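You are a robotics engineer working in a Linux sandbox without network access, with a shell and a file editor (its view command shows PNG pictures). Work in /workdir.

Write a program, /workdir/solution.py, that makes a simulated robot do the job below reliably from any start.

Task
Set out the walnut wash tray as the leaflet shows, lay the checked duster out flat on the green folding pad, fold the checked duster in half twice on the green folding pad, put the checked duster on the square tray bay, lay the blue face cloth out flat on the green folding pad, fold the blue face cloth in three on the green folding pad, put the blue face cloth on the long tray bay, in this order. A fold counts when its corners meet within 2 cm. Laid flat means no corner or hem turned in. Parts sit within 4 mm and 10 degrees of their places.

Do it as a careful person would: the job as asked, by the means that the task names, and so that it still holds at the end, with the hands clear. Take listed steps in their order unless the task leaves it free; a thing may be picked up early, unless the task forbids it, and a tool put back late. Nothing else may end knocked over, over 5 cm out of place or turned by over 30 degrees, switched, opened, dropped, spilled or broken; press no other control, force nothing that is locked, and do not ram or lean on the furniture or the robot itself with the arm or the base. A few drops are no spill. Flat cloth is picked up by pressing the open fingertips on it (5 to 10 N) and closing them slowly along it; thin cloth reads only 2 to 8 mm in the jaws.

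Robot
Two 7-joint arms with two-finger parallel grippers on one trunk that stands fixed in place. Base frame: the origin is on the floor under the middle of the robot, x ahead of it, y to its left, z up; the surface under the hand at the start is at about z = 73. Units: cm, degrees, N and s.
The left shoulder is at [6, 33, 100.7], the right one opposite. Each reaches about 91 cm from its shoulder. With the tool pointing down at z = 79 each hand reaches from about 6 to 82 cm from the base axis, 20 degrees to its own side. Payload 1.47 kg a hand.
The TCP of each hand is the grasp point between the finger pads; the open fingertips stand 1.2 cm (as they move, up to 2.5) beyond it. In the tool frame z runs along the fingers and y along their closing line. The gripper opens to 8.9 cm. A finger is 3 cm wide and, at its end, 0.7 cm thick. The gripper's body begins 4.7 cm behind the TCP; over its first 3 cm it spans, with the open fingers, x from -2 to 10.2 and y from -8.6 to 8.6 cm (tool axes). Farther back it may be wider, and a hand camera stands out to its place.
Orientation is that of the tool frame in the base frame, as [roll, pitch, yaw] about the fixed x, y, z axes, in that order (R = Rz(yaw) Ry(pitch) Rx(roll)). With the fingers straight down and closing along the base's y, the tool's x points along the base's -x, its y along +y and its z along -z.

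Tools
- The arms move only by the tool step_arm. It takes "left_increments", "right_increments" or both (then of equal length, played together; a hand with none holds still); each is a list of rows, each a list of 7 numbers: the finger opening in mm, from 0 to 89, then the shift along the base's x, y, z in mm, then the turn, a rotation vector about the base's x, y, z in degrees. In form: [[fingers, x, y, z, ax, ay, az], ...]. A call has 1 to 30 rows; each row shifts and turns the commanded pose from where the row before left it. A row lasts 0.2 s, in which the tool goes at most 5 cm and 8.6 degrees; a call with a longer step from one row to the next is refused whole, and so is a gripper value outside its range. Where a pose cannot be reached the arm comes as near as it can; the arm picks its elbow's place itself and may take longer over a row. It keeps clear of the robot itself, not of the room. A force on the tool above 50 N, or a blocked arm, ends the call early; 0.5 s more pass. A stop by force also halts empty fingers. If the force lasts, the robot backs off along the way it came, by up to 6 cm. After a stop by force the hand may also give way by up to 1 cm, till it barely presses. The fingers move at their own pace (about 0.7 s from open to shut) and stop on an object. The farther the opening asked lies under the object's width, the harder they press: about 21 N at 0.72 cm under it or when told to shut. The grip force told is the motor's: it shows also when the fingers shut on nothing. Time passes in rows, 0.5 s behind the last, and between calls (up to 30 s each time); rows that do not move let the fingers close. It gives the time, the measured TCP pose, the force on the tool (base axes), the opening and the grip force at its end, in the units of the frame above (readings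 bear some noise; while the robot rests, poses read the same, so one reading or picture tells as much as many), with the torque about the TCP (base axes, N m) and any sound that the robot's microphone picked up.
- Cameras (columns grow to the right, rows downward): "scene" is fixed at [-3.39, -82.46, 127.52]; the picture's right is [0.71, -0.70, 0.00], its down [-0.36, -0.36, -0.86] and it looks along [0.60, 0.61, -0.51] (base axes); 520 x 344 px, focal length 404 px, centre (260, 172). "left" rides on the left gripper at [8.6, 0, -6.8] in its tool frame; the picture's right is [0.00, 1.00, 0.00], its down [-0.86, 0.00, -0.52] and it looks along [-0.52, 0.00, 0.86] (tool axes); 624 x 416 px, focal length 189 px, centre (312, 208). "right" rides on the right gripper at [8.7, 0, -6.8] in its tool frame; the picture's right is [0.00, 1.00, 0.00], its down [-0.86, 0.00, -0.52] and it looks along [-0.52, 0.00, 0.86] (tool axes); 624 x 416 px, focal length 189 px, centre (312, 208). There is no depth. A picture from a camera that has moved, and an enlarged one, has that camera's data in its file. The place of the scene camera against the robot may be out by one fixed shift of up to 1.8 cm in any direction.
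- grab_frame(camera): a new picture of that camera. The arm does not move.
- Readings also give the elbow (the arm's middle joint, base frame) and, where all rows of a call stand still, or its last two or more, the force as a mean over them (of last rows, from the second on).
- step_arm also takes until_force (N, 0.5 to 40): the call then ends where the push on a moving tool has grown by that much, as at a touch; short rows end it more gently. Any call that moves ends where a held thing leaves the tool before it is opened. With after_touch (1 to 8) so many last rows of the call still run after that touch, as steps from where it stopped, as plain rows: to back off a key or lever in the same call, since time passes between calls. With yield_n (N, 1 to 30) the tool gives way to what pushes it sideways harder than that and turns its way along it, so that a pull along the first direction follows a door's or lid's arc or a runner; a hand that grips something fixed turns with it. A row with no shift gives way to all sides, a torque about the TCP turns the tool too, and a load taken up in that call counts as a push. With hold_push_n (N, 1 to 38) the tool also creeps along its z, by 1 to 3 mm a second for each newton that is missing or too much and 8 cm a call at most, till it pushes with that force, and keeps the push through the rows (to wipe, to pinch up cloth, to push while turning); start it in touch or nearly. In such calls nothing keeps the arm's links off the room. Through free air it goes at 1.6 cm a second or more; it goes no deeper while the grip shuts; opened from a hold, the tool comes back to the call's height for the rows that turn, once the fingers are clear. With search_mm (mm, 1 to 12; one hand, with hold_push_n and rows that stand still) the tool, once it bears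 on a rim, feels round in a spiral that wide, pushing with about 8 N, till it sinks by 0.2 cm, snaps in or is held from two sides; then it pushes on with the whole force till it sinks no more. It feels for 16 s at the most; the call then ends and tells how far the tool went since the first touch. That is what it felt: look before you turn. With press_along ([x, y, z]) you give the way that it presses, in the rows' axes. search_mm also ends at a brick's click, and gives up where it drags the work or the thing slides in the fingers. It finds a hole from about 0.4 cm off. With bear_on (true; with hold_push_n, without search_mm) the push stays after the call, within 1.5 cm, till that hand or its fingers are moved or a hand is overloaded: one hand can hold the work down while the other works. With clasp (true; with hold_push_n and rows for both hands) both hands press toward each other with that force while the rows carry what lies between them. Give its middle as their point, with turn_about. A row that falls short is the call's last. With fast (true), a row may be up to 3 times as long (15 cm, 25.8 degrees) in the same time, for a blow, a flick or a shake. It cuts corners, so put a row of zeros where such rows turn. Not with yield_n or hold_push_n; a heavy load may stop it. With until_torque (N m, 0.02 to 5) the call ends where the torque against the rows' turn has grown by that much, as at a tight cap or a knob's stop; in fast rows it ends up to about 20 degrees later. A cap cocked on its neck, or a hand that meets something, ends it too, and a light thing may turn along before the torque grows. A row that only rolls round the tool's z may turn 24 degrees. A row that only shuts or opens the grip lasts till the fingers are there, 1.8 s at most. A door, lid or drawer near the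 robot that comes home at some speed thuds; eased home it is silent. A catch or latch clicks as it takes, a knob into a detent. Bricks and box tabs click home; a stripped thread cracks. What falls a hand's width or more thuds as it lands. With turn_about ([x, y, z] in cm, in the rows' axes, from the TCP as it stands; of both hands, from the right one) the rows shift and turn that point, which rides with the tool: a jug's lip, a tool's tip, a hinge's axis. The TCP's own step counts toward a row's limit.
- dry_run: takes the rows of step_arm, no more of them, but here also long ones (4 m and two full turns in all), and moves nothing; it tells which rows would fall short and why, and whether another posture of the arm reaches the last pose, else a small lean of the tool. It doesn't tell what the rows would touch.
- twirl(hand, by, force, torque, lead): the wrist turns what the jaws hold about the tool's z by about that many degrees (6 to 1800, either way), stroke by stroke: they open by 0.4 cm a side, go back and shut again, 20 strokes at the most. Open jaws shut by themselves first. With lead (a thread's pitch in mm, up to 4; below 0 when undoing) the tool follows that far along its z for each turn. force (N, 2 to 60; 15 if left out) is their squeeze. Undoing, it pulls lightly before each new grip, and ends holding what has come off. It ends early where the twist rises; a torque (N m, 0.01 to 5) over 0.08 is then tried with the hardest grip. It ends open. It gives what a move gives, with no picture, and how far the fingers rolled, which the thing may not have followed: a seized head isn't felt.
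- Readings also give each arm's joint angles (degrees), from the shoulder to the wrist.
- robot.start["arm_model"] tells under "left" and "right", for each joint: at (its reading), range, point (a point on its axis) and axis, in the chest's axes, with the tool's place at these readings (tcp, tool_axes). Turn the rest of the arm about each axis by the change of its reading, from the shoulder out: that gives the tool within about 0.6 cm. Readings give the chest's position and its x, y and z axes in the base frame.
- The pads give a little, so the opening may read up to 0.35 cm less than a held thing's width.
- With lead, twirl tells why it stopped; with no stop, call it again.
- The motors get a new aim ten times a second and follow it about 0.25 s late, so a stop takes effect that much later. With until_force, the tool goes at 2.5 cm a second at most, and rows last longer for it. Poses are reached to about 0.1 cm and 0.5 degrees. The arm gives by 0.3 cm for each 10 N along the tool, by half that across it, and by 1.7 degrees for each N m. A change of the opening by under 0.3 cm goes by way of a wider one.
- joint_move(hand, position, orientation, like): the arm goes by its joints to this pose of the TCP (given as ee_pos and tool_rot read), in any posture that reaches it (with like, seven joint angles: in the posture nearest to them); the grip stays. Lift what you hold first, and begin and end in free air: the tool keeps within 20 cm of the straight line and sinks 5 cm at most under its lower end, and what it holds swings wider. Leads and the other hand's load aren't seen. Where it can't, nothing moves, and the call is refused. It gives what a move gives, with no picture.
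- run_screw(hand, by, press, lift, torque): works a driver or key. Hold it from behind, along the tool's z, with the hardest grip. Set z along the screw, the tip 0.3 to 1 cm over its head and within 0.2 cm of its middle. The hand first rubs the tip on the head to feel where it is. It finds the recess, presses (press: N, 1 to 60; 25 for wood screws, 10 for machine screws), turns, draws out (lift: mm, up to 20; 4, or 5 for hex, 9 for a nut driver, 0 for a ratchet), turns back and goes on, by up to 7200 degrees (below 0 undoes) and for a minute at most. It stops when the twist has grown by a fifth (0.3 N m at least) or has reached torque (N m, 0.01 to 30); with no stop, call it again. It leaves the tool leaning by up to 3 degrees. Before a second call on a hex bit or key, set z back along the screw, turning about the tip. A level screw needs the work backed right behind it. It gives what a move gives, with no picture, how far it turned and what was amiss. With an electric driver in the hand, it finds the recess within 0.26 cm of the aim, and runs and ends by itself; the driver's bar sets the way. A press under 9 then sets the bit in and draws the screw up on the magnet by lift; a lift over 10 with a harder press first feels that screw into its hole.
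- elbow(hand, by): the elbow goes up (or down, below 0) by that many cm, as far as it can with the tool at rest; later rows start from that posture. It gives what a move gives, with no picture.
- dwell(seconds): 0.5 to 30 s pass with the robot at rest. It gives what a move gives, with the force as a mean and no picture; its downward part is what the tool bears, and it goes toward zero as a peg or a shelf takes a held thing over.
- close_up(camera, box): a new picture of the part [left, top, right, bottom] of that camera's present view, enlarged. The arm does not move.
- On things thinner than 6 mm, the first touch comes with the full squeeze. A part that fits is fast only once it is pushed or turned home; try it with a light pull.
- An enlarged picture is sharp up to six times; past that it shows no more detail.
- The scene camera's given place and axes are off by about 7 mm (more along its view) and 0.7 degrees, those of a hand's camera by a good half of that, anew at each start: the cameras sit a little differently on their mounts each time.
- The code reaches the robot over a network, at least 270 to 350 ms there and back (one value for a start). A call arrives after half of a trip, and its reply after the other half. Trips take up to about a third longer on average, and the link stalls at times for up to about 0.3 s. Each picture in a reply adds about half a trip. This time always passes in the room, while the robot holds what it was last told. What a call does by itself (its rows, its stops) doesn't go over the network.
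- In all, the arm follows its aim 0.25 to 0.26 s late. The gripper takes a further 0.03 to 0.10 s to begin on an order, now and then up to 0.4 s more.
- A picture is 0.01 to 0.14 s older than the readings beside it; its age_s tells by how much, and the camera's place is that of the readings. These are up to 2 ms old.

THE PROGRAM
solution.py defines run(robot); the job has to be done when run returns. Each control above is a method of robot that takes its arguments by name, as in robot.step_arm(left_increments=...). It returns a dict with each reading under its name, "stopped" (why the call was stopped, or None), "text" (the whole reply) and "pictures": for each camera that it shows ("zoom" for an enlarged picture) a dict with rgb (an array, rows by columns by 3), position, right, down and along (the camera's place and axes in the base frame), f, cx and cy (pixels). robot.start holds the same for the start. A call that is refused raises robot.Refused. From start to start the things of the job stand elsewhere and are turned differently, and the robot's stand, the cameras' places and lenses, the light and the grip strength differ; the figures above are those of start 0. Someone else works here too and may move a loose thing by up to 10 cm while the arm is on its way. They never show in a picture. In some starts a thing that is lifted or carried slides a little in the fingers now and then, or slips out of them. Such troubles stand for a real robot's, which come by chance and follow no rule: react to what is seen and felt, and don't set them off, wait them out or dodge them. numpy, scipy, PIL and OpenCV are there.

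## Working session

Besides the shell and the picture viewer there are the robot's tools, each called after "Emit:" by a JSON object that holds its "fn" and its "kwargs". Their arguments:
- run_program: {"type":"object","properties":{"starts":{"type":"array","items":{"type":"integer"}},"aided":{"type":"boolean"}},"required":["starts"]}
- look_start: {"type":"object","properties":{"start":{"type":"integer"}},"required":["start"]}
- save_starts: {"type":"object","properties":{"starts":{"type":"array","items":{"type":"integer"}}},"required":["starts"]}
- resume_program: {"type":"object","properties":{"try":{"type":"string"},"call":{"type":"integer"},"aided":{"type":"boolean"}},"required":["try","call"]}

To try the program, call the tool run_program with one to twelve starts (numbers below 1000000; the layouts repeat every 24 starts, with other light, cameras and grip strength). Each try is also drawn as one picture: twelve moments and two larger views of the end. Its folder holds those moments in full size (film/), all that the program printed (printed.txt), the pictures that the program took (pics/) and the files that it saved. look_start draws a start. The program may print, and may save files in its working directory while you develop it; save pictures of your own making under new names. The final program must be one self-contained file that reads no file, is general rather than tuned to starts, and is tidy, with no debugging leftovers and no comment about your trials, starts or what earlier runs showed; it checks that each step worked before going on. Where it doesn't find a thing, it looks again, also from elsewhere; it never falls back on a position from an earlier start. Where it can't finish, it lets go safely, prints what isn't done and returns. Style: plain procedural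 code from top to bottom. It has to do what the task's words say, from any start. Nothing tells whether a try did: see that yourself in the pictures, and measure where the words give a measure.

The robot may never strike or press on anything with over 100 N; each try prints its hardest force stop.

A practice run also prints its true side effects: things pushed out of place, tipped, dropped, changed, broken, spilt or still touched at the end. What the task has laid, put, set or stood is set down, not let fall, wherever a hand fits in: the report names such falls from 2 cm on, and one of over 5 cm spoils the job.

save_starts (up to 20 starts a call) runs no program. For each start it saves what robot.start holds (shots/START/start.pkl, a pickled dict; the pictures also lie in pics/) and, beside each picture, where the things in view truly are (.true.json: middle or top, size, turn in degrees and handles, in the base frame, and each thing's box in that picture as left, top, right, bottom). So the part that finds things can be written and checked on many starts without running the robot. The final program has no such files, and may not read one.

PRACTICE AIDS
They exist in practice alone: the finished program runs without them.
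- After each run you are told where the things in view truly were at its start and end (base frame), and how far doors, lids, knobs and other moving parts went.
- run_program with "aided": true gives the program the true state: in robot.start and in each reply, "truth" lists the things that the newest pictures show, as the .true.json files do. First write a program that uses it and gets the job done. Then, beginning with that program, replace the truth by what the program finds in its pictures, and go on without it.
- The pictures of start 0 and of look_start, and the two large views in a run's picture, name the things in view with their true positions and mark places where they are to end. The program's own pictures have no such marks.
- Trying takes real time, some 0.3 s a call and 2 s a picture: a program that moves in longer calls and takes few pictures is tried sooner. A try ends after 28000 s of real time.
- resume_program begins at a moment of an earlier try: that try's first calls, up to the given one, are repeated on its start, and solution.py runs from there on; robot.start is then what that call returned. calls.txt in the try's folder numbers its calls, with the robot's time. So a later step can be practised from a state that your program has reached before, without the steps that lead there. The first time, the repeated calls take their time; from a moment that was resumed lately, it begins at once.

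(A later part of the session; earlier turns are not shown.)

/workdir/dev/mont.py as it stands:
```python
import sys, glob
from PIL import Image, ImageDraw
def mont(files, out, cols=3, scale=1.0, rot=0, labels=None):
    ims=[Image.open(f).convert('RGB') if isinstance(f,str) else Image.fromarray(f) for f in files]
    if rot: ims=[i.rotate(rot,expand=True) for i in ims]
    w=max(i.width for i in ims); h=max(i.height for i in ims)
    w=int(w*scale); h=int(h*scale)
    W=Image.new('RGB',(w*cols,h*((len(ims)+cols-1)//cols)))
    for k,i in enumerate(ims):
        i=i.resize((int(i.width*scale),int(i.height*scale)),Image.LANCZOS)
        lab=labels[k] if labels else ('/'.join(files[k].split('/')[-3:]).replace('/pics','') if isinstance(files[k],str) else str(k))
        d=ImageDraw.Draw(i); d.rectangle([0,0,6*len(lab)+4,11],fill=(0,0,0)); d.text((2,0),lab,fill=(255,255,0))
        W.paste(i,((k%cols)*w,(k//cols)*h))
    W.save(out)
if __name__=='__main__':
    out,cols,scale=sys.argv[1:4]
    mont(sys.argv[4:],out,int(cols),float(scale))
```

```bash
cd /workdir; sed -n 290,560p src/b_tray.py
```

```text
            cost = 0.015 * abs(pitch) + 0.06 * abs(roll) + 0.001 * abs(yaw - 180) + 0.3 * (width > 6) + 0.15 * (hand != nearer_hand(pose[:2]))
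            options.append((cost, hand, point, attitude, width, opening))
    best = None
    for cost, hand, point, attitude, width, opening in sorted(options, key=lambda option: option[0]):
        if best and cost > best[0]:
            break
        room = min(clearance(point - back * tool_axes(attitude)[:, 2], attitude, opening, points) for back in (0, 3, 6))
        if not best or cost + 2 * max(1.2 - room, 0) < best[0]:
            best = cost + 2 * max(1.2 - room, 0), room, hand, point, attitude, width, opening
    if not best:
        raise Trouble('the %s is out of reach' % name)
    log('fetch', name.split()[0], *best[2:], 'room', float(best[1]))  # DEV
    return best[1:]


def take(hand, name, point, attitude, width, opening):
    """Goes down along the fingers, feeling for anything in the way, and shuts them on the part."""
    fingers = tool_axes(attitude)[:, 2]
    above = point + fingers * (87 - point[2]) / fingers[2]
    use(hand)
    move({hand: goal(at(place(hand), max(place(hand)[2], 87)))}, {hand: goal(above, attitude[0], attitude[1:], 10 * opening)})
    if move({hand: goal(point), 'step': 0.5}, until_force=6):
        raise Trouble('something is in the way of the fingers')
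    move({hand: goal(point, grip=10 * width - 3), 'rows': 3, 'ease': True}, {hand: goal(grip=0), 'rows': 2})
    log('took', jaws(hand), place(hand) - point)  # DEV
    if abs(jaws(hand) - width + 0.1) > 0.5:
        raise Trouble('the %s is not in the jaws' % name)
    pose, closing = state['parts'][name], unit(at(axes(hand)[:, 1], 0))
    offset = place(hand) - at(pose, level_under(name, pose[:2]))
    state['held'] = hand, name, offset - ((place(hand) - point) @ closing) * closing, attitude


def carry(end, level, turn):
    """Carries the held part, feeling for anything in its way, to over the end, and turns it.
    Returns the TCP's offset from the part's foot."""
    hand, name, offset, attitude = state['held']
    part, start, points = PARTS[name], (place(hand) - offset)[:2], obstacles(name, 'tray')
    turned = np.r_[attitude[0] + turn, placed(np.r_[0, 0, turn], attitude[1:])]
    after = at(placed(np.r_[0, 0, turn], offset[:2]), offset[2])
    radius = part.width / 2 if part.length == part.width else math.hypot(part.length, part.width) / 2

    def is_free(via, z):
        for share in np.linspace(0.1, 1, 8):
            for foot, lag, pose in ((start + (via - start) * share, offset, attitude),
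                                    (via + (end - via) * share, offset + (after - offset) * share, attitude + (turned - attitude) * share)):
                if (clearance(at(foot, z) + lag, pose, jaws(hand), points) < 0.7
                        or (np.linalg.norm(points[points[:, 2] > z - 1.2, :2] - foot, axis=1) < radius + 1).any()):
                    return False
        return True

    vias = [start + 8 * direction(heading(end - start) + angle) for angle in (0, 30, -30, 60, -60, 90, -90)]
    via, z = next(((via, z) for z in (max(76.4, level + 1.6), 77.8, 80, 82.2) for via in vias if is_free(via, z)), (start, 84))
    log('carry', z, via - start)  # DEV
    width = jaws(hand)
    move({hand: goal(at(start, z) + offset), 'step': 1.5})
    for share in (0, 0.34, 0.67, 1):
        lag, pose = offset + (after - offset) * share, attitude + (turned - attitude) * share
        touched = move({hand: goal(at(via + (end - via) * share, z) + lag, pose[0], pose[1:]), 'step': 1}, until_force=4)
        state['held'] = hand, name, lag, pose
        if touched or jaws(hand) < width - 0.4:
            raise Trouble('the %s has slid down in the jaws, or met something' % name)
    return after


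def release():
    """Opens the jaws a little and draws them off the part."""
    hand = state.pop('held')[0]
    fingers = axes(hand)[:, 2]
    move({hand: goal(grip=min(10 * jaws(hand) + 13, 89)), 'rows': 3},
         {hand: goal(place(hand) - 3 * fingers), 'step': 1.5}, {hand: goal(at(place(hand) - 5 * fingers, 88))})


def free_place(name, ahead=2):
    points, liked = obstacles(name)[:, :2], state['pad'][:2] + [ahead, -3]
    spots = [liked + [x, y] for x in range(-9, 10, 3) for y in range(-6, 10, 3)]
    return min(spots, key=lambda p: norm(p - liked) - 10 * min(np.linalg.norm(points - p, axis=1).min(), 10))


def set_down():
    """Lowers the held part until it stands, and lets go."""
    hand, name, offset, _ = state['held']
    foot = (place(hand) - offset)[:2]
    move({hand: goal(at(foot, PAD_Z - 1.3) + offset), 'step': 0.3}, until_force=3)
    log('stood', place(hand) - at(foot, PAD_Z) - offset, jaws(hand))  # DEV
    state['parts'][name] = np.r_[foot, state['parts'][name][2]]
    release()


def stand_up(name, middle, way):
    """Takes a lying bottle with the fingers slanting towards its foot, and turns it upright over the pad."""
    state['parts'][name] = np.r_[middle, 0]
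    level, points, grips = level_under(name, middle), obstacles(name, 'tray'), []
    for hand in HANDS:
        attitude = np.r_[nearest_turn(heading(way) + 180, bearing(hand, middle) + 180, 360), -25 * way]
        point = at(middle + 0.5 * way, level + 1.0) - TIP * tool_axes(attitude)[:, 2]
        if in_range(hand, point, attitude[0]):
            grips.append((in_reach(hand, point, attitude), hand == nearer_hand(middle), hand, point, attitude))
    hand, point, attitude = max(grips)[2:]
    if clearance(point, attitude, 4.8, points) < 0:
        raise Trouble('the %s lies where the fingers have no room' % name)
    take(hand, name, point, attitude, 3.0, 4.8)
    end = free_place(name, 8)
    attitude = np.r_[180, 65 * AHEAD]
    offset = at(0.5 * AHEAD, 3.2) - TIP * tool_axes(attitude)[:, 2]
    move({hand: goal(at(point, 85 if level > PAD_Z else 80)), 'step': 2}, {hand: goal(at(end, place(hand)[2] + 6)), 'step': 2},
         {hand: goal(at(end, PAD_Z + 5) + offset, 180, (0, 0))}, {hand: goal(lean=attitude[1:])})
    state['held'] = hand, name, offset, attitude
    set_down()


def label_heading(name, middle):
    """The direction in which the label of a bottle on the pad faces, from views all round it."""
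    part, angles = PARTS[name], np.arange(0, 360, 2)
    outward = np.array([direction(angle) for angle in angles])
    skin = np.array([[at(middle + 1.5 * way, PAD_Z + z) for z in np.arange(1.7, 3.5, 0.2)] for way in outward])
    facing, paper = [], []
    for yaw in (300, 180, 60):
        move({'right': goal(at(middle - 9 * direction(yaw), 84), yaw, (0, 0), 89)})
        pic = close_up('right', at(middle, PAD_Z + 3), 4)
        red, blue, _ = hues(pic)
        facing.append(outward @ unit(pic['position'][:2] - middle))
        paper.append((np.hypot(sample(pic, red, skin) - 0.05, sample(pic, blue, skin) + 0.08) < 0.17).mean(1))
    paper = np.array(paper)[np.argmax(facing, 0), np.arange(len(angles))]
    log('paper', ''.join(str(int(9 * p)) for p in paper[::2]))  # DEV
    window = np.abs(nearest_turn(angles[:, None] - angles, 0, 360)) < 70
    near = window[np.argmax(window @ paper)] & (paper > 0.5)
    if near.sum() < 20:
        raise Trouble('the label of the %s is not seen' % name)
    return heading(outward[near].sum(0))


def peck(point, rim):
    """Lifts the held part off what it rests on, and lowers it at the point. Returns the height at which it stops."""
    move({'right': goal(at(aim('right'), max(place('right')[2], rim + 0.3)))}, {'right': goal(at(point, rim + 0.45))})
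    move({'right': goal(at(point, rim - 0.5)), 'step': 0.12}, {'right': goal(at(point, rim - 1.5)), 'step': 0.2}, until_force=3)
    return place('right')[2]


def lower_into(name, seat):
    """The held part first feels the recess's rim, since it may have slid in the jaws.
    Then it is lowered into the recess; while it lands on the rim, it is tried a little aside."""
    move({'right': goal(seat + 0.8 * UP - at(AHEAD, 0)), 'step': 0.25}, until_force=3)
    rim = max(place('right')[2], seat[2] + RECESS_DEPTH - 0.1)
    log('rim', place('right') - seat)  # DEV
    for shift in PECKS:
        rim = max(rim, peck(seat[:2] + shift, rim))
        log('peck', place('right') - seat)  # DEV
        if place('right')[2] < rim - 0.5:
            break
    else:
        move({'right': goal(), 'rows': 3}, hold_push_n=8, search_mm=5)
        log('search', place('right') - seat)  # DEV
    if place('right')[2] > rim - 0.5:
        raise Trouble('the %s did not go in' % name)
    if place('right')[2] > rim - RECESS_DEPTH + 0.25:
        move({'right': goal(at(aim('right'), rim - RECESS_DEPTH)), 'step': 0.15}, until_force=8)
        log('home', place('right') - seat)  # DEV


def set_in(name, pose):
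    """Takes the part from the pad with upright fingers, and sets it into its place in the tray."""
    part, tray = PARTS[name], state['tray']
    end = placed(tray, part.place)
    if name == SOAP:
        end = state['parts'][DISH][:2]
    if part.length > part.width:
        grips = [(nearest_turn(pose[2], yaw, 180), tray[2] + put) for yaw in (90, 270) for put in (90, 270)]
    else:
        turn = tray[2] + 180 - label_heading(name, pose[:2]) if 'bottle' in name else 0
        grips = [(nearest_turn(put - turn, 215, 360), put) for put in range(30, 340, 10)]
        log('label', float(tray[2] + 180 - turn))  # DEV
    points, lift = obstacles(name, 'tray', DISH), part.hold + finger_reach(part.width)

    def cost(grip):
        room = min(clearance(at(pose, PAD_Z + lift), [grip[0], 0, 0], part.width + 1.8, points),
                   clearance(at(end, part.floor + lift), [grip[1], 0, 0], part.width + 1.3, points))
        return abs(grip[1] - grip[0]) + abs(grip[1] - 180) - 400 * min(room, 1.2)

    yaw, put = min((grip for grip in grips if in_range('right', pose, grip[0]) and in_range('right', end, grip[1])), key=cost)
    take('right', name, at(pose, PAD_Z + lift), np.array([yaw, 0, 0]), part.width, part.width + 1.8)
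    seat = at(end, part.floor) + carry(end - AHEAD, part.floor + RECESS_DEPTH, put - yaw)
    lower_into(name, seat)
    state['parts'][name] = np.r_[end, tray[2] + 90]
    release()


def sits(name, pic, pose):
    """Whether the part is down in its place."""
    part, tray = PARTS[name], fit_tray(pic, state['tray'])
    if tray is None or norm(placed(tray, part.place) - placed(state['tray'], part.place)) > 0.15:
        find_tray()
        tray = state['tray']
    state['tray'] = tray
    turn = abs(nearest_turn(pose[2] - tray[2] - 90, 0, 180)) * (part.length > part.width)
    log('sits?', pose[:2] - placed(tray, part.place), float(turn))  # DEV
    return norm(pose[:2] - placed(tray, part.place)) < 0.3 and turn < 6


def free_the_hands():
    """After a mishap: sets what is still held down on the pad, and lifts the hands clear."""
    try:
        if 'held' in state and jaws(state['held'][0]) > 1:
            hand, name, offset, _ = state['held']
            if not on_pad(place(hand) - offset):
                z = place(hand)[2] + 4
                move({hand: goal(at(place(hand), z)), 'step': 1.5}, {hand: goal(at(free_place(name) + offset[:2], z)), 'step': 2})
            set_down()
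    except Trouble:
        pass
    if 'held' in state:
        hand, name, offset, _ = state.pop('held')
        state['parts'][name] = np.r_[(place(hand) - offset)[:2], 0]
    for hand in HANDS:
        if place(hand)[2] < 86:
            move({hand: goal(grip=min(10 * jaws(hand) + 13, 89)), 'rows': 3}, {hand: goal(at(place(hand), 88)), 'step': 2})


def on_pad(point):
    return max(abs(point[:2] - state['pad'][:2])) < PAD_HALF - 4


def fetch(name, pose):
    """Brings the part to the pad; or first its neighbour, if that leaves the fingers no room."""
    room, hand, *grip = plan_fetch(name, pose)
    gaps = {other: norm(state['parts'][other][:2] - pose[:2]) for other in state['loose']
            if other != name and other in state['parts'] and not on_pad(state['parts'][other])}
    if room < 0.3 and gaps and min(gaps.values()) < 10:
        name = min(gaps, key=gaps.get)
        room, hand, *grip = plan_fetch(name, find_part(name)[1])
    take(hand, name, *grip)
    carry(free_place(name), PAD_Z, 0)
    set_down()


def set_out_part(name):
    """The part is fetched to the pad, where it can be measured and taken exactly, and from there goes into the tray."""
    for _ in range(10):
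        try:
            pic, pose = find_part(name)
            if level_under(name, pose[:2]) > PAD_Z and sits(name, pic, pose):
                state['loose'].remove(name)
                return
            if on_pad(pose):
                set_in(name, pose)
            else:
                fetch(name, pose)
        except Trouble as trouble:
            log('TROUBLE', trouble)  # DEV
            free_the_hands()
    raise Trouble('the %s is not in its place' % name)


def set_out_tray():
    state.update(parts={}, heaps=[], loose=list(PARTS))
    find_tray()
    find_leaflet()
    pad = state['pad'][:2]
    survey('right', pad + [21, -23], 108)
    survey('left', pad + [21, 13], 108)
    pic = picture('left')
    for cloth in CLOTH_SIZE:
        mask = cloth_mask(pic, cloth)
        if mask is not None:
            state['heaps'].append([at(p, 75) for p in on_plane(pic, all_pixels(pic)[::4, ::4][mask[::4, ::4]], 75)])
    log('survey', [(k.split()[0], (v[:2] - truth(k)[:2]).round(1).tolist()) for k, v in state['parts'].items()])  # DEV
    for name in PARTS:
        set_out_part(name)
```

```bash
cd /workdir; cp -r src src_v24; cat src/x_head.py src/x_exp12.py; ls; ls tries | tail -5; cat dev/mm.py; cat dev/put.py
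```

```text
LAY={0: [44.28, 13.46, 100.36, 39.15, -24.67, 106.24], 1: [42.33, 18.68, 101.1, 35.23, -60.4, 101.43], 2: [43.9, 34.62, 105.88, 40.7, -53.02, 106.68], 3: [36.87, 13.17, 107.6, 33.26, -62.38, 98.76], 4: [43.78, 15.01, 105.75, 40.8, -21.86, 107.69], 5: [47.48, 15.26, 97.05, 35.02, -60.63, 101.34], 6: [43.8, 14.95, 99.72, 45.74, -28.57, 103.9], 7: [41.11, 21.31, 105.96, 46.68, -64.76, 99.88], 8: [47.51, 27.54, 101.84, 46.99, -64.39, 105.39], 9: [49.18, 11.56, 97.78, 33.22, -62.4, 101.9], 10: [39.55, 24.02, 104.21, 54.38, -8.93, 99.73], 11: [39.86, 23.5, 103.84, 44.79, -11.66, 104.46], 12: [56.92, 31.8, 99.68, 61.31, -19.17, 97.56], 13: [49.37, 20.31, 97.17, 35.26, -60.37, 105.53], 14: [41.62, 20.23, 104.04, 44.39, -67.52, 103.49], 15: [44.69, 38.35, 101.82, 50.25, -59.56, 100.51], 16: [49.24, 33.67, 97.41, 45.59, -8.03, 102.76], 17: [42.21, 19.03, 101.82, 47.09, -28.04, 102.4], 18: [48.66, 21.99, 97.19, 47.34, -63.94, 100.98], 19: [47.95, 32.76, 102.8, 38.91, -55.88, 104.99], 20: [45.0, 10.72, 98.35, 43.37, -28.65, 102.9], 21: [42.51, 18.3, 106.47, 35.38, -60.23, 101.67], 22: [38.8, 25.25, 105.68, 59.81, -21.16, 97.55], 23: [47.71, 23.99, 97.42, 49.21, -22.22, 98.74]}
def layout():
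    v=np.array(state['robot'].start['left_ee_pos']+state['robot'].start['right_ee_pos']); return min(LAY,key=lambda k:np.linalg.norm(v-LAY[k]))
def peek(hands=('left',)):
    for h in hands: close_up(h, place(h)+2*axes(h)[:,2], 4.5)


def view(half=15):
    """test only: the scene camera's view of the low hands"""
    pic=state['robot'].start['pictures']['scene']; pic={k:np.array(v,float) for k,v in pic.items() if k in('position','right','down','along','f','cx','cy')}
    low=[place(h) for h in HANDS if state['grip'][h]<5] or [place('right')]
    p=np.mean(low,0); p[2]=(p[2]+73)/2; c=project(pic,p); r=half*pic['f']/((p-pic['position'])@pic['along']); sz=np.array([1.5*r,r]); c=np.clip(c,sz,[520,344]-sz)
    keep(state['robot'].close_up(camera='scene',box=[int(v) for v in np.r_[c-sz,c+sz]]))


def scene(p,half):
    pic=state['robot'].start['pictures']['scene']; pic={k:np.array(v,float) for k,v in pic.items() if k in('position','right','down','along','f','cx','cy')}
    c=project(pic,p); r=half*pic['f']/((p-pic['position'])@pic['along']); sz=np.array([1.5*r,r]); c=np.clip(c,sz,[520,344]-sz)
    keep(state['robot'].close_up(camera='scene',box=[int(v) for v in np.r_[c-sz,c+sz]]))
def attempt(f,*a):
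    try: f(*a)
    except Exception as e:
        import traceback; log('TROUBLE', e, traceback.format_exc()[-300:].replace('\n','|')); put_down_anyhow()
VAR=[(5.6,0,0.25,9),(4.2,1.6,0.25,9),(5.6,1.2,0.25,9),(5.6,0,0.1,12)]
def test_sling(line,bite,off,depth,push):
    edges = {h: hem_facing(quadrangle(line), -SIDE[h] * AHEAD) for h in HANDS}
    spots = [ends.mean(0) - bite * normal for ends, normal in edges.values()]
    middle, span, angle = np.mean(spots, 0), norm(spots[1] - spots[0]), heading(spots[1] - spots[0])
    ahead=folding_way(); aside=dict.fromkeys(HANDS,-off*ahead[1]); sag, slack = 0.19 * span + 1.5, 0.88 * span
    pinch(lambda height: facing(middle, height, span, angle, dict.fromkeys(HANDS, 0), aside, 0), 10*bite+14, {h: normal for h, (_, normal) in edges.items()}, depth, push)
    def pose(p, height, apart, a=angle):
        return facing(p, height, apart, a, {h: 9 + 2.5 * max(16 - apart, 0) for h in HANDS}, aside, 0)
    move({**pose(middle, sag, slack), 'step': 1.2}, {**pose(middle, 13 + sag, slack), 'step': 2.5}, {'rows':2})
    tell('lifted'); scene(at(middle,73.3+8+sag),11)
    end=np.array([work_place()[0],state['pad'][1]])-1*ahead
    move({**pose(end+11*ahead, 12, slack,0), 'step': 2.5}, {**pose(end+3*ahead, sag, 0.95*span,0), 'step': 1.5}, {**pose(end, 1.2, span,0), 'step': 1})
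    move({**with_grip(pose(end, 1.5, span + 3,0), 32), 'rows': 5, 'ease': True}, {**pose(end, 5.5, span + 6,0), 'step': 2})
    move({h: goal(place(h) + [0, 12 * SIDE[h], 8]) for h in HANDS})
def crush(line,k):
    quad=quadrangle(line); c=quad.mean(0)
    for hand in HANDS:
        corner=max(quad,key=lambda q:(q-c)@[1,SIDE[hand]]); out=unit(corner-c); inset=(2.6,4.2)[(k+(hand=='left'))%2]; spot=corner-inset*out
        yaw=yaw_to_close_along(hand,spot,out,180+20*SIDE[hand])
        try: pinch(lambda height:{hand:tips(hand,spot,height,yaw)},10*inset+8,{hand:out},0.1,9)
        except Trouble: pass
        move({hand:tips(hand,spot-1*out,2,yaw,-25*out)},{hand:tips(hand,spot-2.5*out,0.8,yaw,-40*out)})
        move({**shifted(0,[hand]),'rows':3},hold_push_n=15)
        move({hand:goal(grip=14),'rows':3},shifted(2.5*UP,[hand]),{hand:(*tips(hand,spot-0.3*out,3,yaw)[:3],0)})
        move({hand:tips(hand,spot-0.3*out,0.9,yaw)}); move({**shifted(0,[hand]),'rows':5},hold_push_n=28); move(shifted(9*UP,[hand]),{hand:park(hand)})
def blue(k):
    cloth=FACE_CLOTH; clock=lambda:state['reading']['clock']; state['begun']=clock()-780
    state['begun']=clock(); globals()['PATIENCE']=400
    line=lay_flat(cloth,find_cloth(cloth,(14,30)))
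    if clock()<330:
        log('CRUSH'); crush(line,k); line=find_cloth(cloth)
        hem=hem_facing(quadrangle(line),-AHEAD); log('RELAY'); lay_again(cloth,line,*hem,1); line=find_cloth(cloth)
        log('SMOOTH'); draw_smooth(cloth,line,AHEAD); state['begun']=clock(); globals()['PATIENCE']=130
        line=lay_flat(cloth,find_cloth(cloth))
    log('FOLD'); fold_in_three(cloth,line)
    for j in range(7):
        line=find_cloth(cloth); scene(at(line.mean(0),74),10); q=np.sort(side_lengths(quadrangle(line)))
        if clock()>760 or j==6 or q[0]<6.6 or q[1]>10.6 or q[2]<21.5: break
        v=VAR[(k+j)%4]; log('SLING',(k+j)%4,v); test_sling(line,*v)
def run(robot):
    begin(robot)
    k=STARTS.index(layout())
    try:
        get_ready(); find_tray(); tell('ready')
        log('BLUE'); attempt(blue,k)
    except Exception as e:
        import traceback; log(traceback.format_exc()[-500:])
    tell('end'); pickle.dump(state['replies'],open('log.pkl','wb'))
STARTS=[8,12,4,5,10,6,2,11,7,15,22,9]
dev
pics
runs
shots
solution.py
src
src_v14
src_v15
src_v16
src_v17
src_v18
src_v19
src_v20
src_v21
src_v22
src_v23
src_v24
start0
#!/usr/bin/env python3
"""mm.py cols scale run:idx,idx,a-b ...   (indices count the pngs of a run; negative from the end)"""
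import sys,glob,os
sys.path.insert(0,'/workdir/dev')
from mont import mont
out='/workdir/dev/m.png'
if os.path.exists(out): os.remove(out)
fs=[]
for a in sys.argv[3:]:
    if a.endswith('.png'):
        if os.path.exists(a): fs.append(a)
        continue
    run,ix=a.split(':'); r,s=run.split('/')
    F=sorted(glob.glob(f'/workdir/runs/{int(r):03d}_start{s}/pics/*.png'),key=lambda f:(int(os.path.basename(f).split('_')[0]),f))
    for i in ix.split(','):
        if '~' in i: a,b=i.split('~'); fs+=F[int(a):int(b) if b else None]
        elif -len(F)<=int(i)<len(F): fs.append(F[int(i)])
mont(fs,out,int(sys.argv[1]),float(sys.argv[2]))
"""put.py run letter [starts]: mm args: folded, lifted, bay top, bay side"""
import re,glob,sys
run=int(sys.argv[1]); which=sys.argv[2]; offs=[int(a) for a in sys.argv[3].split(',')]
for f in sorted(glob.glob(f'/workdir/runs/{run:03d}_start*/log.txt')):
    s=re.search(r'start(\d+)',f).group(1)
    if len(sys.argv)>4 and s not in sys.argv[4:]: continue
    cur=None
    for l in open(f):
        m=re.match(r'(\d+)s #(\d+) (\S+) ?(.*)',l)
        if not m: continue
        if m.group(3)=='FOLD': cur=m.group(4)[0]
        if m.group(3)=='FOLDED': fo=int(m.group(2))-1
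        if m.group(3)=='PUT' and cur==which:
            n=int(m.group(2))-1; idx=[fo,fo+1,n-1,n,n+1]; print(f'{run}/{s}:'+','.join(str(idx[k]) for k in offs),end=' ')ls: cannot access 'tries': No such file or directory
```

```bash
cd /workdir; for d in runs/027_start*; do echo == $d; grep -E "SLING|LOOK|lifted" $d/log.txt | awk '/SLING/{f=1} f' | cut -c1-130; done | head -150
```

```text
== runs/027_start10
719s #54 SLING 0 (5.6, 0, 0.25, 9)
737s #54 [lifted] rt=1618 L[35.52, 2.96, 92.55] w0.54 R[48.38, 1.28, 92.06] w0.75
751s #56 LOOK area 185 sides [9.3, 23.6, 8.9, 19.5] gaps [0.2, 2.1, 1.4, 0.1] mid [0.1, 0.4] K [(10, 5, 126, 4.6), (9, 6, 100, 2.7
== runs/027_start11
752s #68 SLING 3 (5.6, 0, 0.1, 12)
769s #68 [lifted] rt=1946 L[38.94, 2.6, 92.17] w0.46 R[51.15, 3.15, 91.68] w0.4
784s #70 LOOK area 215 sides [9.5, 21.4, 10.1, 23.6] gaps [0.7, 1.4, 0.9, 0.7] mid [1.2, 0.1] K [(13, 5, 92, 1.1), (-11, 4, 106, 2
== runs/027_start12
602s #52 SLING 1 (4.2, 1.6, 0.25, 9)
619s #52 [lifted] rt=1435 L[41.45, 2.59, 93.2] w0.65 R[56.3, 3.86, 92.71] w0.3
633s #54 LOOK area 208 sides [8.8, 24.3, 8.2, 24.8] gaps [0.6, 0.2, 0.1, 0.8] mid [-0.2, -0.1] K [(12, 3, 95, 0.9), (-13, 4, 86, 1
633s #55 SLING 2 (5.6, 1.2, 0.25, 9)
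652s #55 [lifted] rt=1523 L[44.02, -2.44, 92.21] w0.6 R[56.47, -2.77, 91.89] w0.37
666s #57 LOOK area 201 sides [9.4, 21.9, 8.3, 24.7] gaps [0.8, 0.3, 0.1, 1.5] mid [0.5, -0.7] K [(12, 2, 96, 0.9), (-11, 3, 98, 1.
666s #58 SLING 3 (5.6, 0, 0.1, 12)
683s #58 [lifted] rt=1609 L[45.27, -1.45, 91.78] w0.61 R[56.81, -1.28, 91.74] w0.33
697s #60 LOOK area 176 sides [8.9, 20.9, 8.3, 21.5] gaps [1.2, 0.2, 1.2, 1.5] mid [0.7, -0.6] K [(11, 2, 109, 2.0), (-10, 3, 86, 1
== runs/027_start15
335s #32 SLING 1 (4.2, 1.6, 0.25, 9)
353s #32 [lifted] rt=753 L[44.28, 4.85, 93.15] w0.68 R[59.66, 4.01, 92.67] w0.35
368s #34 LOOK area 210 sides [9.1, 24.8, 8.8, 22.9] gaps [0.1, 0.8, 1.4, 0.1] mid [0.0, 0.5] K [(12, 5, 98, 2.3), (10, 6, 130, 4.8
368s #35 SLING 2 (5.6, 1.2, 0.25, 9)
385s #35 [lifted] rt=847 L[44.02, 9.44, 92.32] w0.66 R[56.5, 9.03, 92.04] w0.41
400s #37 LOOK area 210 sides [24.2, 9.0, 23.6, 9.2] gaps [1.5, 1.7, 0.3, 0.1] mid [-0.3, 0.4] K [(12, 3, 122, 4.7), (9, 6, 129, 5.
400s #38 SLING 3 (5.6, 0, 0.1, 12)
417s #38 [lifted] rt=942 L[43.66, 8.1, 92.21] w0.41 R[56.28, 8.53, 91.93] w0.38
431s #40 LOOK area 201 sides [23.2, 8.3, 23.5, 9.6] gaps [1.5, 1.1, 0.6, 0.7] mid [-0.0, 0.6] K [(12, 4, 91, 1.5), (8, 5, 125, 5.7
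431s #41 SLING 0 (5.6, 0, 0.25, 9)
448s #41 [lifted] rt=1027 L[44.07, 9.03, 92.32] w0.51 R[56.46, 8.63, 91.97] w0.46
462s #43 LOOK area 195 sides [22.3, 8.3, 22.8, 9.6] gaps [1.5, 0.8, 0.6, 0.1] mid [0.3, 0.7] K [(12, 3, 119, 3.5), (9, 5, 136, 5.4
462s #44 SLING 1 (4.2, 1.6, 0.25, 9)
480s #44 [lifted] rt=1110 L[43.74, 10.9, 92.64] w0.48 R[57.35, 10.37, 92.61] w0.38
496s #46 LOOK area 191 sides [21.4, 9.0, 21.1, 9.3] gaps [1.3, 2.7, 0.2, 0.3] mid [-0.5, 0.3] K [(11, 5, 78, 2.3), (-10, 7, 82, 1.
== runs/027_start2
594s #47 SLING 2 (5.6, 1.2, 0.25, 9)
612s #47 [lifted] rt=1163 L[32.32, 5.3, 92.57] w0.4 R[45.76, 5.11, 92.18] w0.46
626s #49 LOOK area 200 sides [25.7, 8.5, 23.3, 8.5] gaps [1.4, 1.3, 0.2, 0.1] mid [1.7, 0.8] K [(14, 5, 89, 0.7), (-10, 5, 107, 3.
626s #50 SLING 3 (5.6, 0, 0.1, 12)
643s #50 [lifted] rt=1250 L[35.29, 7.92, 92.51] w0.45 R[48.28, 8.99, 91.72] w0.39
658s #52 LOOK area 186 sides [21.7, 8.5, 23.5, 8.4] gaps [1.0, 0.7, 0.7, 0.6] mid [2.0, 1.3] K [(-7, 6, 137, 4.1), (-10, 5, 108, 2
658s #53 SLING 0 (5.6, 0, 0.25, 9)
675s #53 [lifted] rt=1334 L[36.43, 10.58, 92.17] w0.46 R[48.01, 10.35, 91.66] w0.4
689s #55 LOOK area 185 sides [21.2, 9.6, 21.8, 8.4] gaps [1.8, 2.4, 0.1, 0.1] mid [0.7, -0.3] K [(12, 4, 86, 1.3), (-7, 5, 145, 3.
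== runs/027_start22
523s #42 SLING 2 (5.6, 1.2, 0.25, 9)
540s #42 [lifted] rt=1078 L[41.76, -1.02, 92.52] w0.65 R[54.93, -0.25, 92.2] w0.65
555s #44 LOOK area 196 sides [23.3, 8.5, 22.1, 8.7] gaps [0.6, 0.4, 0.1, 0.1] mid [0.0, 0.1] K [(12, 4, 97, 3.0), (11, 5, 98, 2.8)
555s #45 SLING 3 (5.6, 0, 0.1, 12)
571s #45 [lifted] rt=1152 L[44.43, 3.0, 92.02] w0.82 R[55.71, 2.88, 91.46] w0.64
585s #47 LOOK area 180 sides [23.1, 9.2, 19.6, 8.0] gaps [1.6, 1.1, 0.1, 0.2] mid [-0.7, 0.3] K [(9, 6, 87, 1.7), (-9, 7, 87, 1.7)
== runs/027_start4
379s #33 SLING 2 (5.6, 1.2, 0.25, 9)
396s #33 [lifted] rt=852 L[40.36, 2.56, 92.57] w0.35 R[53.73, 2.39, 92.02] w0.64
410s #35 LOOK area 213 sides [23.6, 9.0, 24.1, 9.4] gaps [0.4, 0.3, 1.2, 1.9] mid [-0.1, -0.6] K [(12, 2, 88, 0.7), (-12, 2, 110, 
410s #36 SLING 3 (5.6, 0, 0.1, 12)
429s #36 [lifted] rt=946 L[39.44, -1.47, 92.19] w1.21 R[51.18, -1.96, 91.92] w0.5
444s #38 LOOK area 211 sides [23.7, 9.2, 23.2, 9.5] gaps [0.2, 0.1, 0.9, 2.4] mid [0.5, -0.7] K [(12, 2, 85, 1.7), (-11, 3, 95, 1.
444s #39 SLING 0 (5.6, 0, 0.25, 9)
463s #39 [lifted] rt=1036 L[39.76, -1.24, 92.04] w0.6 R[51.64, -3.32, 91.91] w1.0
477s #41 LOOK area 208 sides [20.5, 10.1, 20.5, 10.8] gaps [0.0, 0.0, 1.7, 2.6] mid [0.1, 0.7] K [(11, 4, 111, 2.4), (-11, 1, 113,
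== runs/027_start5
368s #35 SLING 3 (5.6, 0, 0.1, 12)
385s #35 [lifted] rt=902 L[32.5, 3.47, 92.71] w0.58 R[46.0, 3.07, 92.01] w1.09
400s #37 LOOK area 204 sides [22.3, 9.4, 23.0, 9.3] gaps [0.3, 0.1, 1.5, 2.0] mid [1.1, -0.0] K [(12, 3, 105, 1.7), (-11, 3, 88, 1
400s #38 SLING 0 (5.6, 0, 0.25, 9)
417s #38 [lifted] rt=990 L[35.73, -0.44, 92.11] w0.68 R[47.11, -1.97, 91.71] w1.06
431s #40 LOOK area 188 sides [8.6, 19.8, 10.1, 22.1] gaps [2.2, 0.0, 0.4, 2.3] mid [1.4, -0.5] K [(12, 2, 107, 2.3), (-9, 1, 101, 
== runs/027_start6
503s #41 SLING 1 (4.2, 1.6, 0.25, 9)
522s #41 [lifted] rt=1050 L[34.31, -2.11, 93.19] w1.17 R[49.31, -2.22, 92.58] w0.77
536s #43 LOOK area 198 sides [21.9, 8.5, 26.0, 8.7] gaps [0.2, 0.2, 0.9, 1.5] mid [2.1, -0.4] K [(15, 3, 74, 1.7), (-11, 3, 80, 1.
536s #44 SLING 2 (5.6, 1.2, 0.25, 9)
553s #44 [lifted] rt=1123 L[36.18, -6.2, 92.35] w0.5 R[48.52, -7.22, 92.2] w0.58
568s #46 LOOK area 190 sides [8.2, 21.7, 8.6, 24.9] gaps [1.5, 0.2, 0.2, 0.9] mid [1.9, -0.9] K [(14, 3, 82, 0.9), (-11, 2, 83, 1.
568s #47 SLING 3 (5.6, 0, 0.1, 12)
585s #47 [lifted] rt=1207 L[36.21, -5.63, 91.78] w0.59 R[47.74, -6.39, 91.68] w0.46
600s #49 LOOK area 190 sides [21.9, 8.4, 24.1, 8.4] gaps [0.4, 0.1, 0.8, 1.4] mid [1.5, -0.7] K [(13, 2, 91, 0.7), (-11, 2, 80, 2.
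600s #50 SLING 0 (5.6, 0, 0.25, 9)
618s #50 [lifted] rt=1286 L[35.96, -5.8, 92.06] w0.61 R[47.54, -7.07, 91.81] w0.44
633s #52 LOOK area 184 sides [21.2, 8.0, 23.0, 8.9] gaps [0.6, 0.2, 0.3, 1.6] mid [2.4, -0.7] K [(14, 2, 79, 1.4), (-9, 3, 86, 1.7
== runs/027_start7
417s #42 SLING 0 (5.6, 0, 0.25, 9)
433s #42 [lifted] rt=1030 L[40.85, -1.15, 92.74] w0.72 R[54.02, -1.98, 92.08] w0.43
447s #44 LOOK area 194 sides [23.5, 8.3, 24.1, 8.3] gaps [0.3, 1.1, 0.1, 0.1] mid [0.4, -0.1] K [(13, 3, 97, 2.6), (8, 4, 157, 7.5
447s #45 SLING 1 (4.2, 1.6, 0.25, 9)
463s #45 [lifted] rt=1101 L[38.75, 5.03, 92.92] w0.69 R[52.84, 5.15, 92.07] w0.36
477s #47 LOOK area 211 sides [23.5, 9.2, 24.9, 8.6] gaps [0.4, 1.8, 0.2, 0.1] mid [0.4, 0.4] K [(13, 5, 92, 0.6), (-12, 5, 84, 1.3
477s #48 SLING 2 (5.6, 1.2, 0.25, 9)
495s #48 [lifted] rt=1180 L[39.6, 5.24, 92.45] w1.16 R[52.22, 5.36, 91.86] w0.41
509s #50 LOOK area 200 sides [8.6, 22.5, 9.7, 22.3] gaps [0.2, 1.0, 2.2, 0.0] mid [0.3, 0.4] K [(12, 6, 80, 1.6), (-10, 6, 83, 1.3
509s #51 SLING 3 (5.6, 0, 0.1, 12)
525s #51 [lifted] rt=1258 L[39.91, 3.32, 91.82] w0.55 R[50.94, 4.01, 91.28] w0.82
539s #53 LOOK area 181 sides [21.8, 10.2, 20.4, 7.2] gaps [0.6, 3.0, 0.2, 0.1] mid [0.5, -0.0] K [(11, 5, 89, 1.2), (-9, 6, 81, 1.
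== runs/027_start8
355s #29 SLING 0 (5.6, 0, 0.25, 9)
373s #29 [lifted] rt=774 L[40.34, -1.77, 92.59] w0.48 R[53.58, -2.08, 92.05] w1.09
388s #31 LOOK area 203 sides [23.2, 9.0, 24.4, 8.4] gaps [0.7, 0.9, 0.3, 0.1] mid [-0.1, 0.1] K [(13, 4, 86, 1.1), (-11, 6, 89, 0.
388s #32 SLING 1 (4.2, 1.6, 0.25, 9)
405s #32 [lifted] rt=864 L[38.18, 5.47, 92.94] w0.8 R[52.43, 5.33, 92.62] w1.15
420s #34 LOOK area 278 sides [25.1, 18.2, 23.2, 6.1] gaps [0.2, 3.7, 0.9, 0.0] mid [-0.4, -2.1] K [(11, 5, 86, 1.1), (-10, 7, 84, 
== runs/027_start9
```

```bash
cd /workdir; python3 dev/mm.py 4 0.6 27/10:55,56 27/11:69,70 27/2:48,49 27/22:43,44 27/4:34,35 27/5:36,37 27/7:43,44 27/8:30,31
```

```text
(no output)
```

View /workdir/dev/m.png

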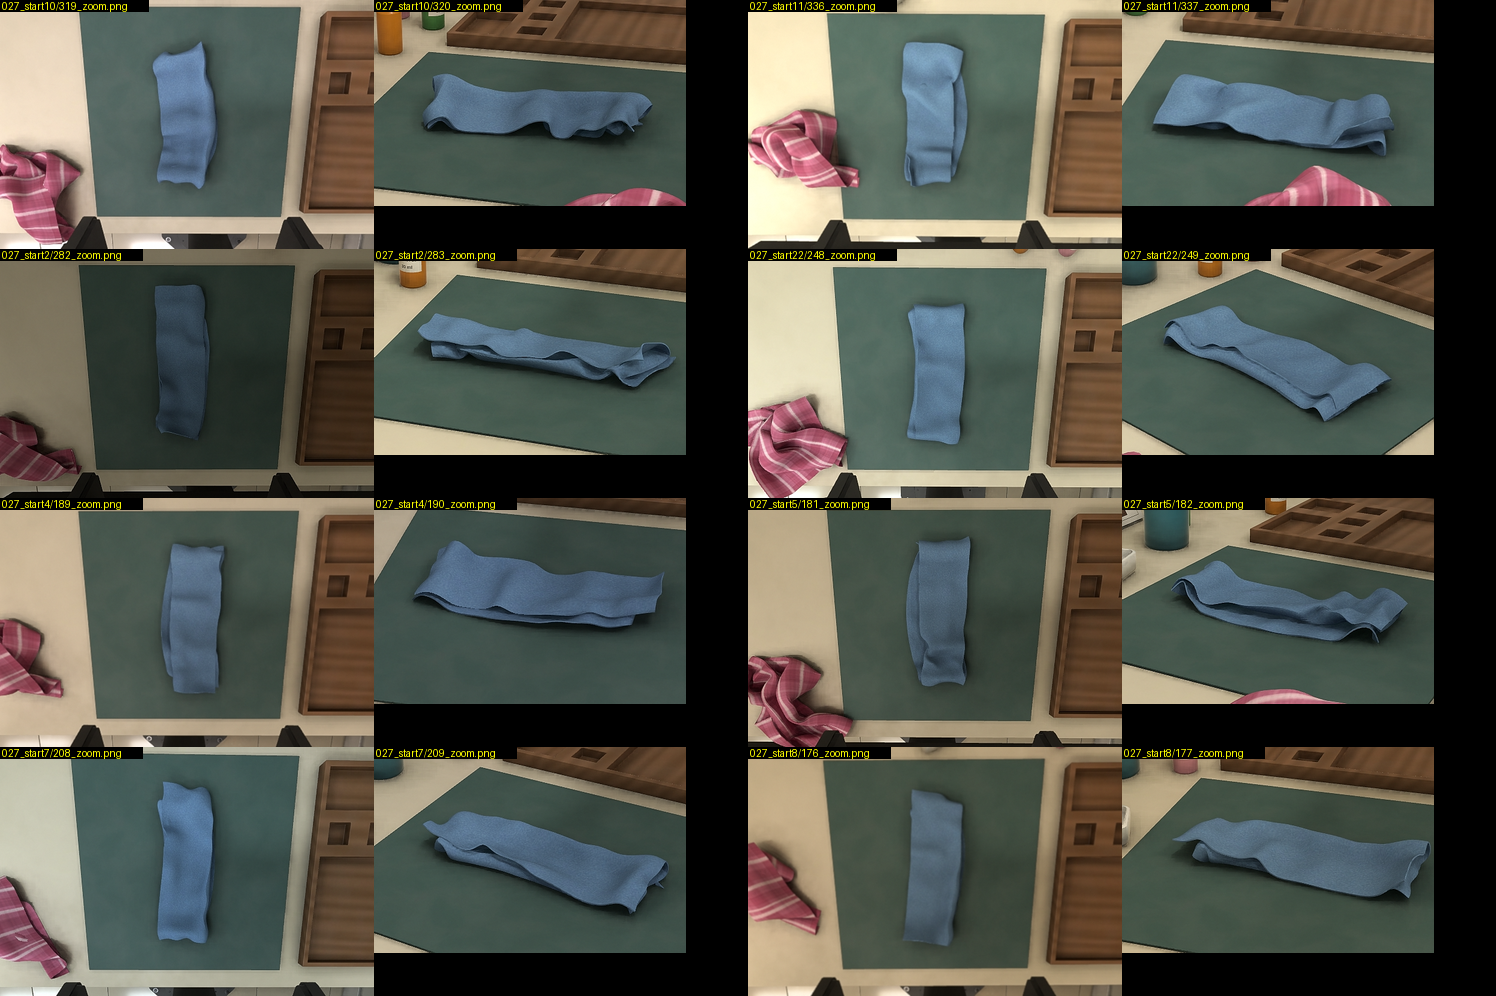

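```bash
cd /workdir; for d in runs/026_start*; do echo -n "$d: "; grep -E "rt=" $d/log.txt | sed -E 's/^([0-9]+)s .*rt=([0-9]+).*/\1:\2/' | awk -F: '{if($1-l>250){printf "%s ",$0; l=$1}} END{print $0}'; done; python3 dev/sm.py 26 | cut -c1-420
```

```text
runs/026_start240: 672:815 967:1745 1229:2580 1480:3416 1780:4228 1780:4228
runs/026_start241: 676:817 958:1585 1213:2386 1502:3268 1754:4086 1898:4402
runs/026_start242: 715:873 982:1827 1237:2723 1495:3545 1792:4271 2044:4770 2083:4859
runs/026_start243: 615:734 897:1434 1194:2405 1446:3109 1715:3832 1982:4411 2104:4655
runs/026_start244: 653:786 924:1555 1183:2422 1275:2644
runs/026_start245: 448:572 448:572
runs/026_start246: 625:737 925:1629 1195:2496 1464:3374 1686:3864
runs/026_start247: 677:833 946:1595 1207:2386 1474:3247 1751:4132 2029:4985 2076:5088
runs/026_start250: 796:1007 1058:1825 1320:2634 2111:3974 2111:3974
runs/026_start255: 678:840 965:1634 1219:2520 1543:3221 1797:3758 2025:4265
runs/026_start256: 687:813 953:1512 1244:2392 1502:3152 1766:3902 2042:4600 2103:4717
runs/026_start262: 599:710 850:1466 1120:2314 1394:3206 1645:4043 1877:4580
240 T672 189 H 589 V 562 H 666 s 764 
      950s FOLD-c 208[14.6 14.7 14.2 14.4]g0.6#82 u=-0.53 PUT 197[14.0 13.5 14.3 14.5]g0.8#87 u,o,s=-0.5,-1.8,0.0 119 H 523 V 618 
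      1205s FOLD-b [13.8 14.0] 224[25.9 8.2 25.1 9.5]g0.7#101 u=0.33 224 H 446 V 452 H 457 R 607 s 610 s 634 
      1643s FOLD-b [13.4 13.5] 222[8.7 25.5 8.6 26.9]g0.9#135 u=-0.14 PUT 229[25.7 8.6 26.0 9.3]g1.2#140 u,o,s=0.1,3.72,4.9 END1780 rt=4228
241 T676 165 H 646 V M !the left hand did not get there! 633 R 723 s 769 
      880s FOLD-c 204[14.5 14.5 13.9 14.3]g0.3#75 u=-0.71 PUT 193[13.6 13.9 14.1 14.0]g0.4#80 u,o,s=-0.5,-1.91,0.0 130 H 343 V 605 s 618 s 626 
      1194s FOLD-b [13.4 13.2] 210[25.6 7.9 27.5 8.5]g1.4#97 u=0.53 211 H 476 V 597 s 599 R 593 s 627 
      1489s FOLD-b [14.0 14.0] 201[25.4 8.0 24.7 8.2]g0.4#120 u=-0.57 PUT 192[9.1 24.3 7.9 22.3]g1.7#125 u,o,s=0.72,-0.55,0.0 197 H 525 V 604 s 623 
      1786s FOLD-b [14.1 14.2] 220[25.3 8.3 24.8 9.4]g0.5#146 u=0.15 PUT 208[8.5 25.1 9.3 23.5]g1.5#151 u,o,s=0.16,-0.44,0.0 END1898 rt=4402
242 !the lilac guest soap is not in t !stopped in row 7 (left hand): th !stopped in row 3 (right hand): t !stopped in row 8 (right hand): t T715 161 152 H 612 620 H 284 H 666 s 733 s 768 
      1080s FOLD-c 201[14.2 12.9 14.9 15.2]g1.0#105 u=0.1 201 H 168 H 621 V 752 s 751 s 765 s 755 R M 717 s 723 V M 661 s 675 R M 647 V 715 s 726 R M 714 s 728 V 716 s 766 s 770 s 768 R 718 s 758 s 763 s 764 V 741 s 770 s 776 s 772 R 751 s 770 END2083 rt=4859
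243 T615 185 169 H 643 V 736 s 762 s 746 s 763 R 717 s 768 s 777 
      877s FOLD-c 207[14.5 14.5 14.2 14.5]g0.4#80 u=-0.69 PUT 191[13.8 13.5 14.0 14.0]g0.2#85 u,o,s=-0.39,-2.15,0.0 134 H 498 V 599 s 605 s 608 R 584 s 621 s 615 s 627 
      1264s FOLD-b [13.6 13.6] 205[25.7 8.2 24.7 8.2]g1.1#111 u=-0.24 PUT 173[25.0 10.8 21.8 4.9]g3.2#116 u,o,s=2.45,-1.23,0.0 178 H M 529 V 558 s 608 s 620 
      1534s FOLD-b [13.6 14.0] 220[25.6 8.4 24.8 9.2]g0.7#132 u=0.01 PUT 195[9.2 24.4 7.5 23.5]g1.9#139 u,o,s=0.56,-1.94,0.0 200 H 547 s 600 V 594 s 599 R 592 s 597 V 605 s 601 R 608 s 607 s 631 
      1967s FOLD-b [14.3 13.9] 219[8.7 25.1 8.8 25.2]g0.4#162 u=-0.4 PUT 180[7.6 23.7 8.4 21.9]g2.0#167 u,o,s=1.05,-1.63,0.0 END2104 rt=4655
244 T653 152 H 663 s 711 V M 676 s 678 R M 766 
      901s FOLD-c 204[14.6 14.9 13.7 14.0]g0.7#76 u=-0.3 PUT 195[14.1 13.6 14.1 14.2]g0.4#81 u,o,s=-0.58,-2.02,0.0 184 H 568 s 626 
      1166s FOLD-b [13.0 13.3] 207[26.4 8.1 25.8 7.7]g0.4#98 u=-0.44 PUT 196[8.3 24.7 7.9 23.6]g1.2#103 u,o,s=-0.1,-1.26,0.0 END1275 rt=2644
245 !stopped in row 6 (right hand): t !the pink lotion bottle lies wher !the pink lotion bottle lies wher !the pink lotion bottle lies wher !the pink lotion bottle lies wher !the pink lotion bottle lies wher !the pink lotion bottle lies wher !the pink lotion bottle lies wher !the pink lotion bottle lies wher !the pink lotion bottle lies wher
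246 T625 177 180 H 561 V 630 R 689 s 745 
      845s FOLD-c 201[14.3 14.5 13.9 14.0]g0.5#76 u=-0.74 PUT 197[14.0 13.7 14.3 14.2]g0.6#81 u,o,s=-0.66,-1.79,0.0 135 H 593 s 627 
      1126s FOLD-b [13.1 13.0] 207[26.3 7.6 25.7 8.4]g0.6#101 u=-0.3 PUT 198[7.9 24.9 9.1 22.8]g1.5#106 u,o,s=0.22,0.25,0.0 201 H 287 H 462 V 577 s 606 s 602 R 585 s 626 
      1570s FOLD-b [13.5 13.0] 203[8.0 25.7 7.8 25.9]g0.6#132 u=-0.54 PUT 208[8.9 24.6 8.8 23.3]g1.5#137 u,o,s=0.2,-0.47,0.0 END1686 rt=3864
247 T677 174 164 H 446 V 734 s 759 s 763 s 748 R 608 H 584 V 591 H M 572 R 698 s 762 s 770 
      1263s FOLD-c 203[14.8 14.0 13.8 14.7]g1.0#99 u=-0.35 PUT 195[14.4 13.6 13.9 14.1]g0.6#104 u,o,s=-0.58,-1.06,0.0 131 H M 280 H 268 H 283 H 278 H 565 s 630 
      1964s FOLD-b [13.1 13.3] 215[25.8 8.0 26.0 8.9]g0.8#156 u=-0.26 PUT 199[8.4 26.4 7.9 23.6]g1.3#161 u,o,s=-0.04,-1.64,0.0 END2076 rt=5088
250 !stopped in row 5 (right hand): t !stopped in row 2 (right hand): t T796 162 162 H 678 s 771 s 779 
      949s FOLD-c 208[14.2 13.8 14.9 15.0]g0.7#84 u=-0.2 PUT 196[13.7 13.9 14.3 14.2]g0.9#89 u,o,s=-0.44,-1.87,0.0 140 H 295 H 529 V 604 s 619 
      1300s FOLD-b [13.9 13.9] 232[25.2 9.4 25.2 9.1]g0.4#112 u=0.19 232 H 510 V 619 s 623 
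      1495s FOLD-b [13.2 13.2] 207[8.2 25.5 7.8 26.6]g0.3#127 u=-0.42 PUT 188[25.0 7.0 23.7 8.4]g1.1#132 u,o,s=0.27,-1.64,0.0 !the green shampoo bottle was not! !the green shampoo bottle was not! !the green shampoo bottle was not! !the green shampoo bottle was not! !the green shampoo bottle was not! !the green shampoo bottle was not! !the green shampoo bottle was not! !the green shampoo bottle was not! !the green sha
255 T678 150 166 H 647 V M 733 s 742 s 719 R 726 s 745 s 764 
      947s FOLD-c 204[14.2 14.1 14.3 14.8]g0.8#79 u=-0.45 PUT 194[14.1 13.3 14.0 14.4]g0.8#84 u,o,s=-0.33,-2.15,0.0 135 H 521 V 551 s 621 s 625 s 629 R 599 s 630 s 636 s 636 V 630 s 633 s 638 s 637 R 616 s 635 s 637 s 638 V 605 s 630 s 632 s 632 R 620 s 636 s 638 s 638 V 625 s 634 s 638 s 636 R 612 s 634 s 637 s 637 V 613 s 628 
      1911s FOLD-b [14.0 13.9] 223[8.7 25.7 9.1 24.8]g0.4#137 u=-0.08 PUT 211[8.1 25.2 9.6 23.6]g1.0#142 u,o,s=0.4,-1.17,0.0 END2025 rt=4265
256 !the lilac guest soap is not in t T687 323 H M 599 V 640 R M 694 s 747 s 735 V M 762 
      989s FOLD-c 202[14.5 14.4 14.1 14.2]g0.9#80 u=-0.44 PUT 198[14.4 13.8 14.1 14.1]g1.0#87 u,o,s=-0.28,-1.62,0.0 142 H 582 s 623 
      1229s FOLD-b [13.9 13.9] 210[9.0 25.6 7.9 24.7]g0.6#101 u=-0.22 PUT 203[9.3 24.3 8.3 22.7]g1.2#106 u,o,s=0.31,-1.38,0.0 208 H 513 V 505 H 293 H 586 s 601 R 591 s 614 
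      1749s FOLD-b [13.9 14.2] 206[24.7 8.2 25.3 8.2]g0.4#139 u=-0.78 PUT 203[22.4 7.7 22.9 10.8]g1.2#144 u,o,s=1.6,-1.61,0.0 209 H 572 s 616 
      1980s FOLD-b [13.2 13.6] 204[25.9 7.7 26.3 7.9]g0.2#158 u=-0.44 PUT 266[10.9 25.1 16.5 18.7]g3.5#163 u,o,s=7.29,2.74,0.0 END2103 rt=4717
262 T599 218 221 H 556 V 715 s 765 
      780s FOLD-c 206[14.4 14.0 15.2 14.1]g0.8#75 u=0.0 206 H 326 H 630 V 220 H M 568 R M !the left hand did not get there! 548 H 643 V 724 s 765 
      1432s FOLD-c 201[14.0 14.1 14.5 14.3]g0.5#118 u=-0.73 PUT 192[14.2 13.5 13.8 14.0]g0.5#123 u,o,s=-0.43,-1.85,0.0 146 H !the cloth is not in the jaws! 122 H 553 s 613 s 629 s 632 
      1771s FOLD-b [14.1 14.0] 223[25.0 8.6 25.4 9.1]g0.4#146 u=-0.07 PUT 204[8.0 24.3 9.2 23.9]g1.3#151 u,o,s=-0.01,-1.08,0.0 END1877 rt=4580
```

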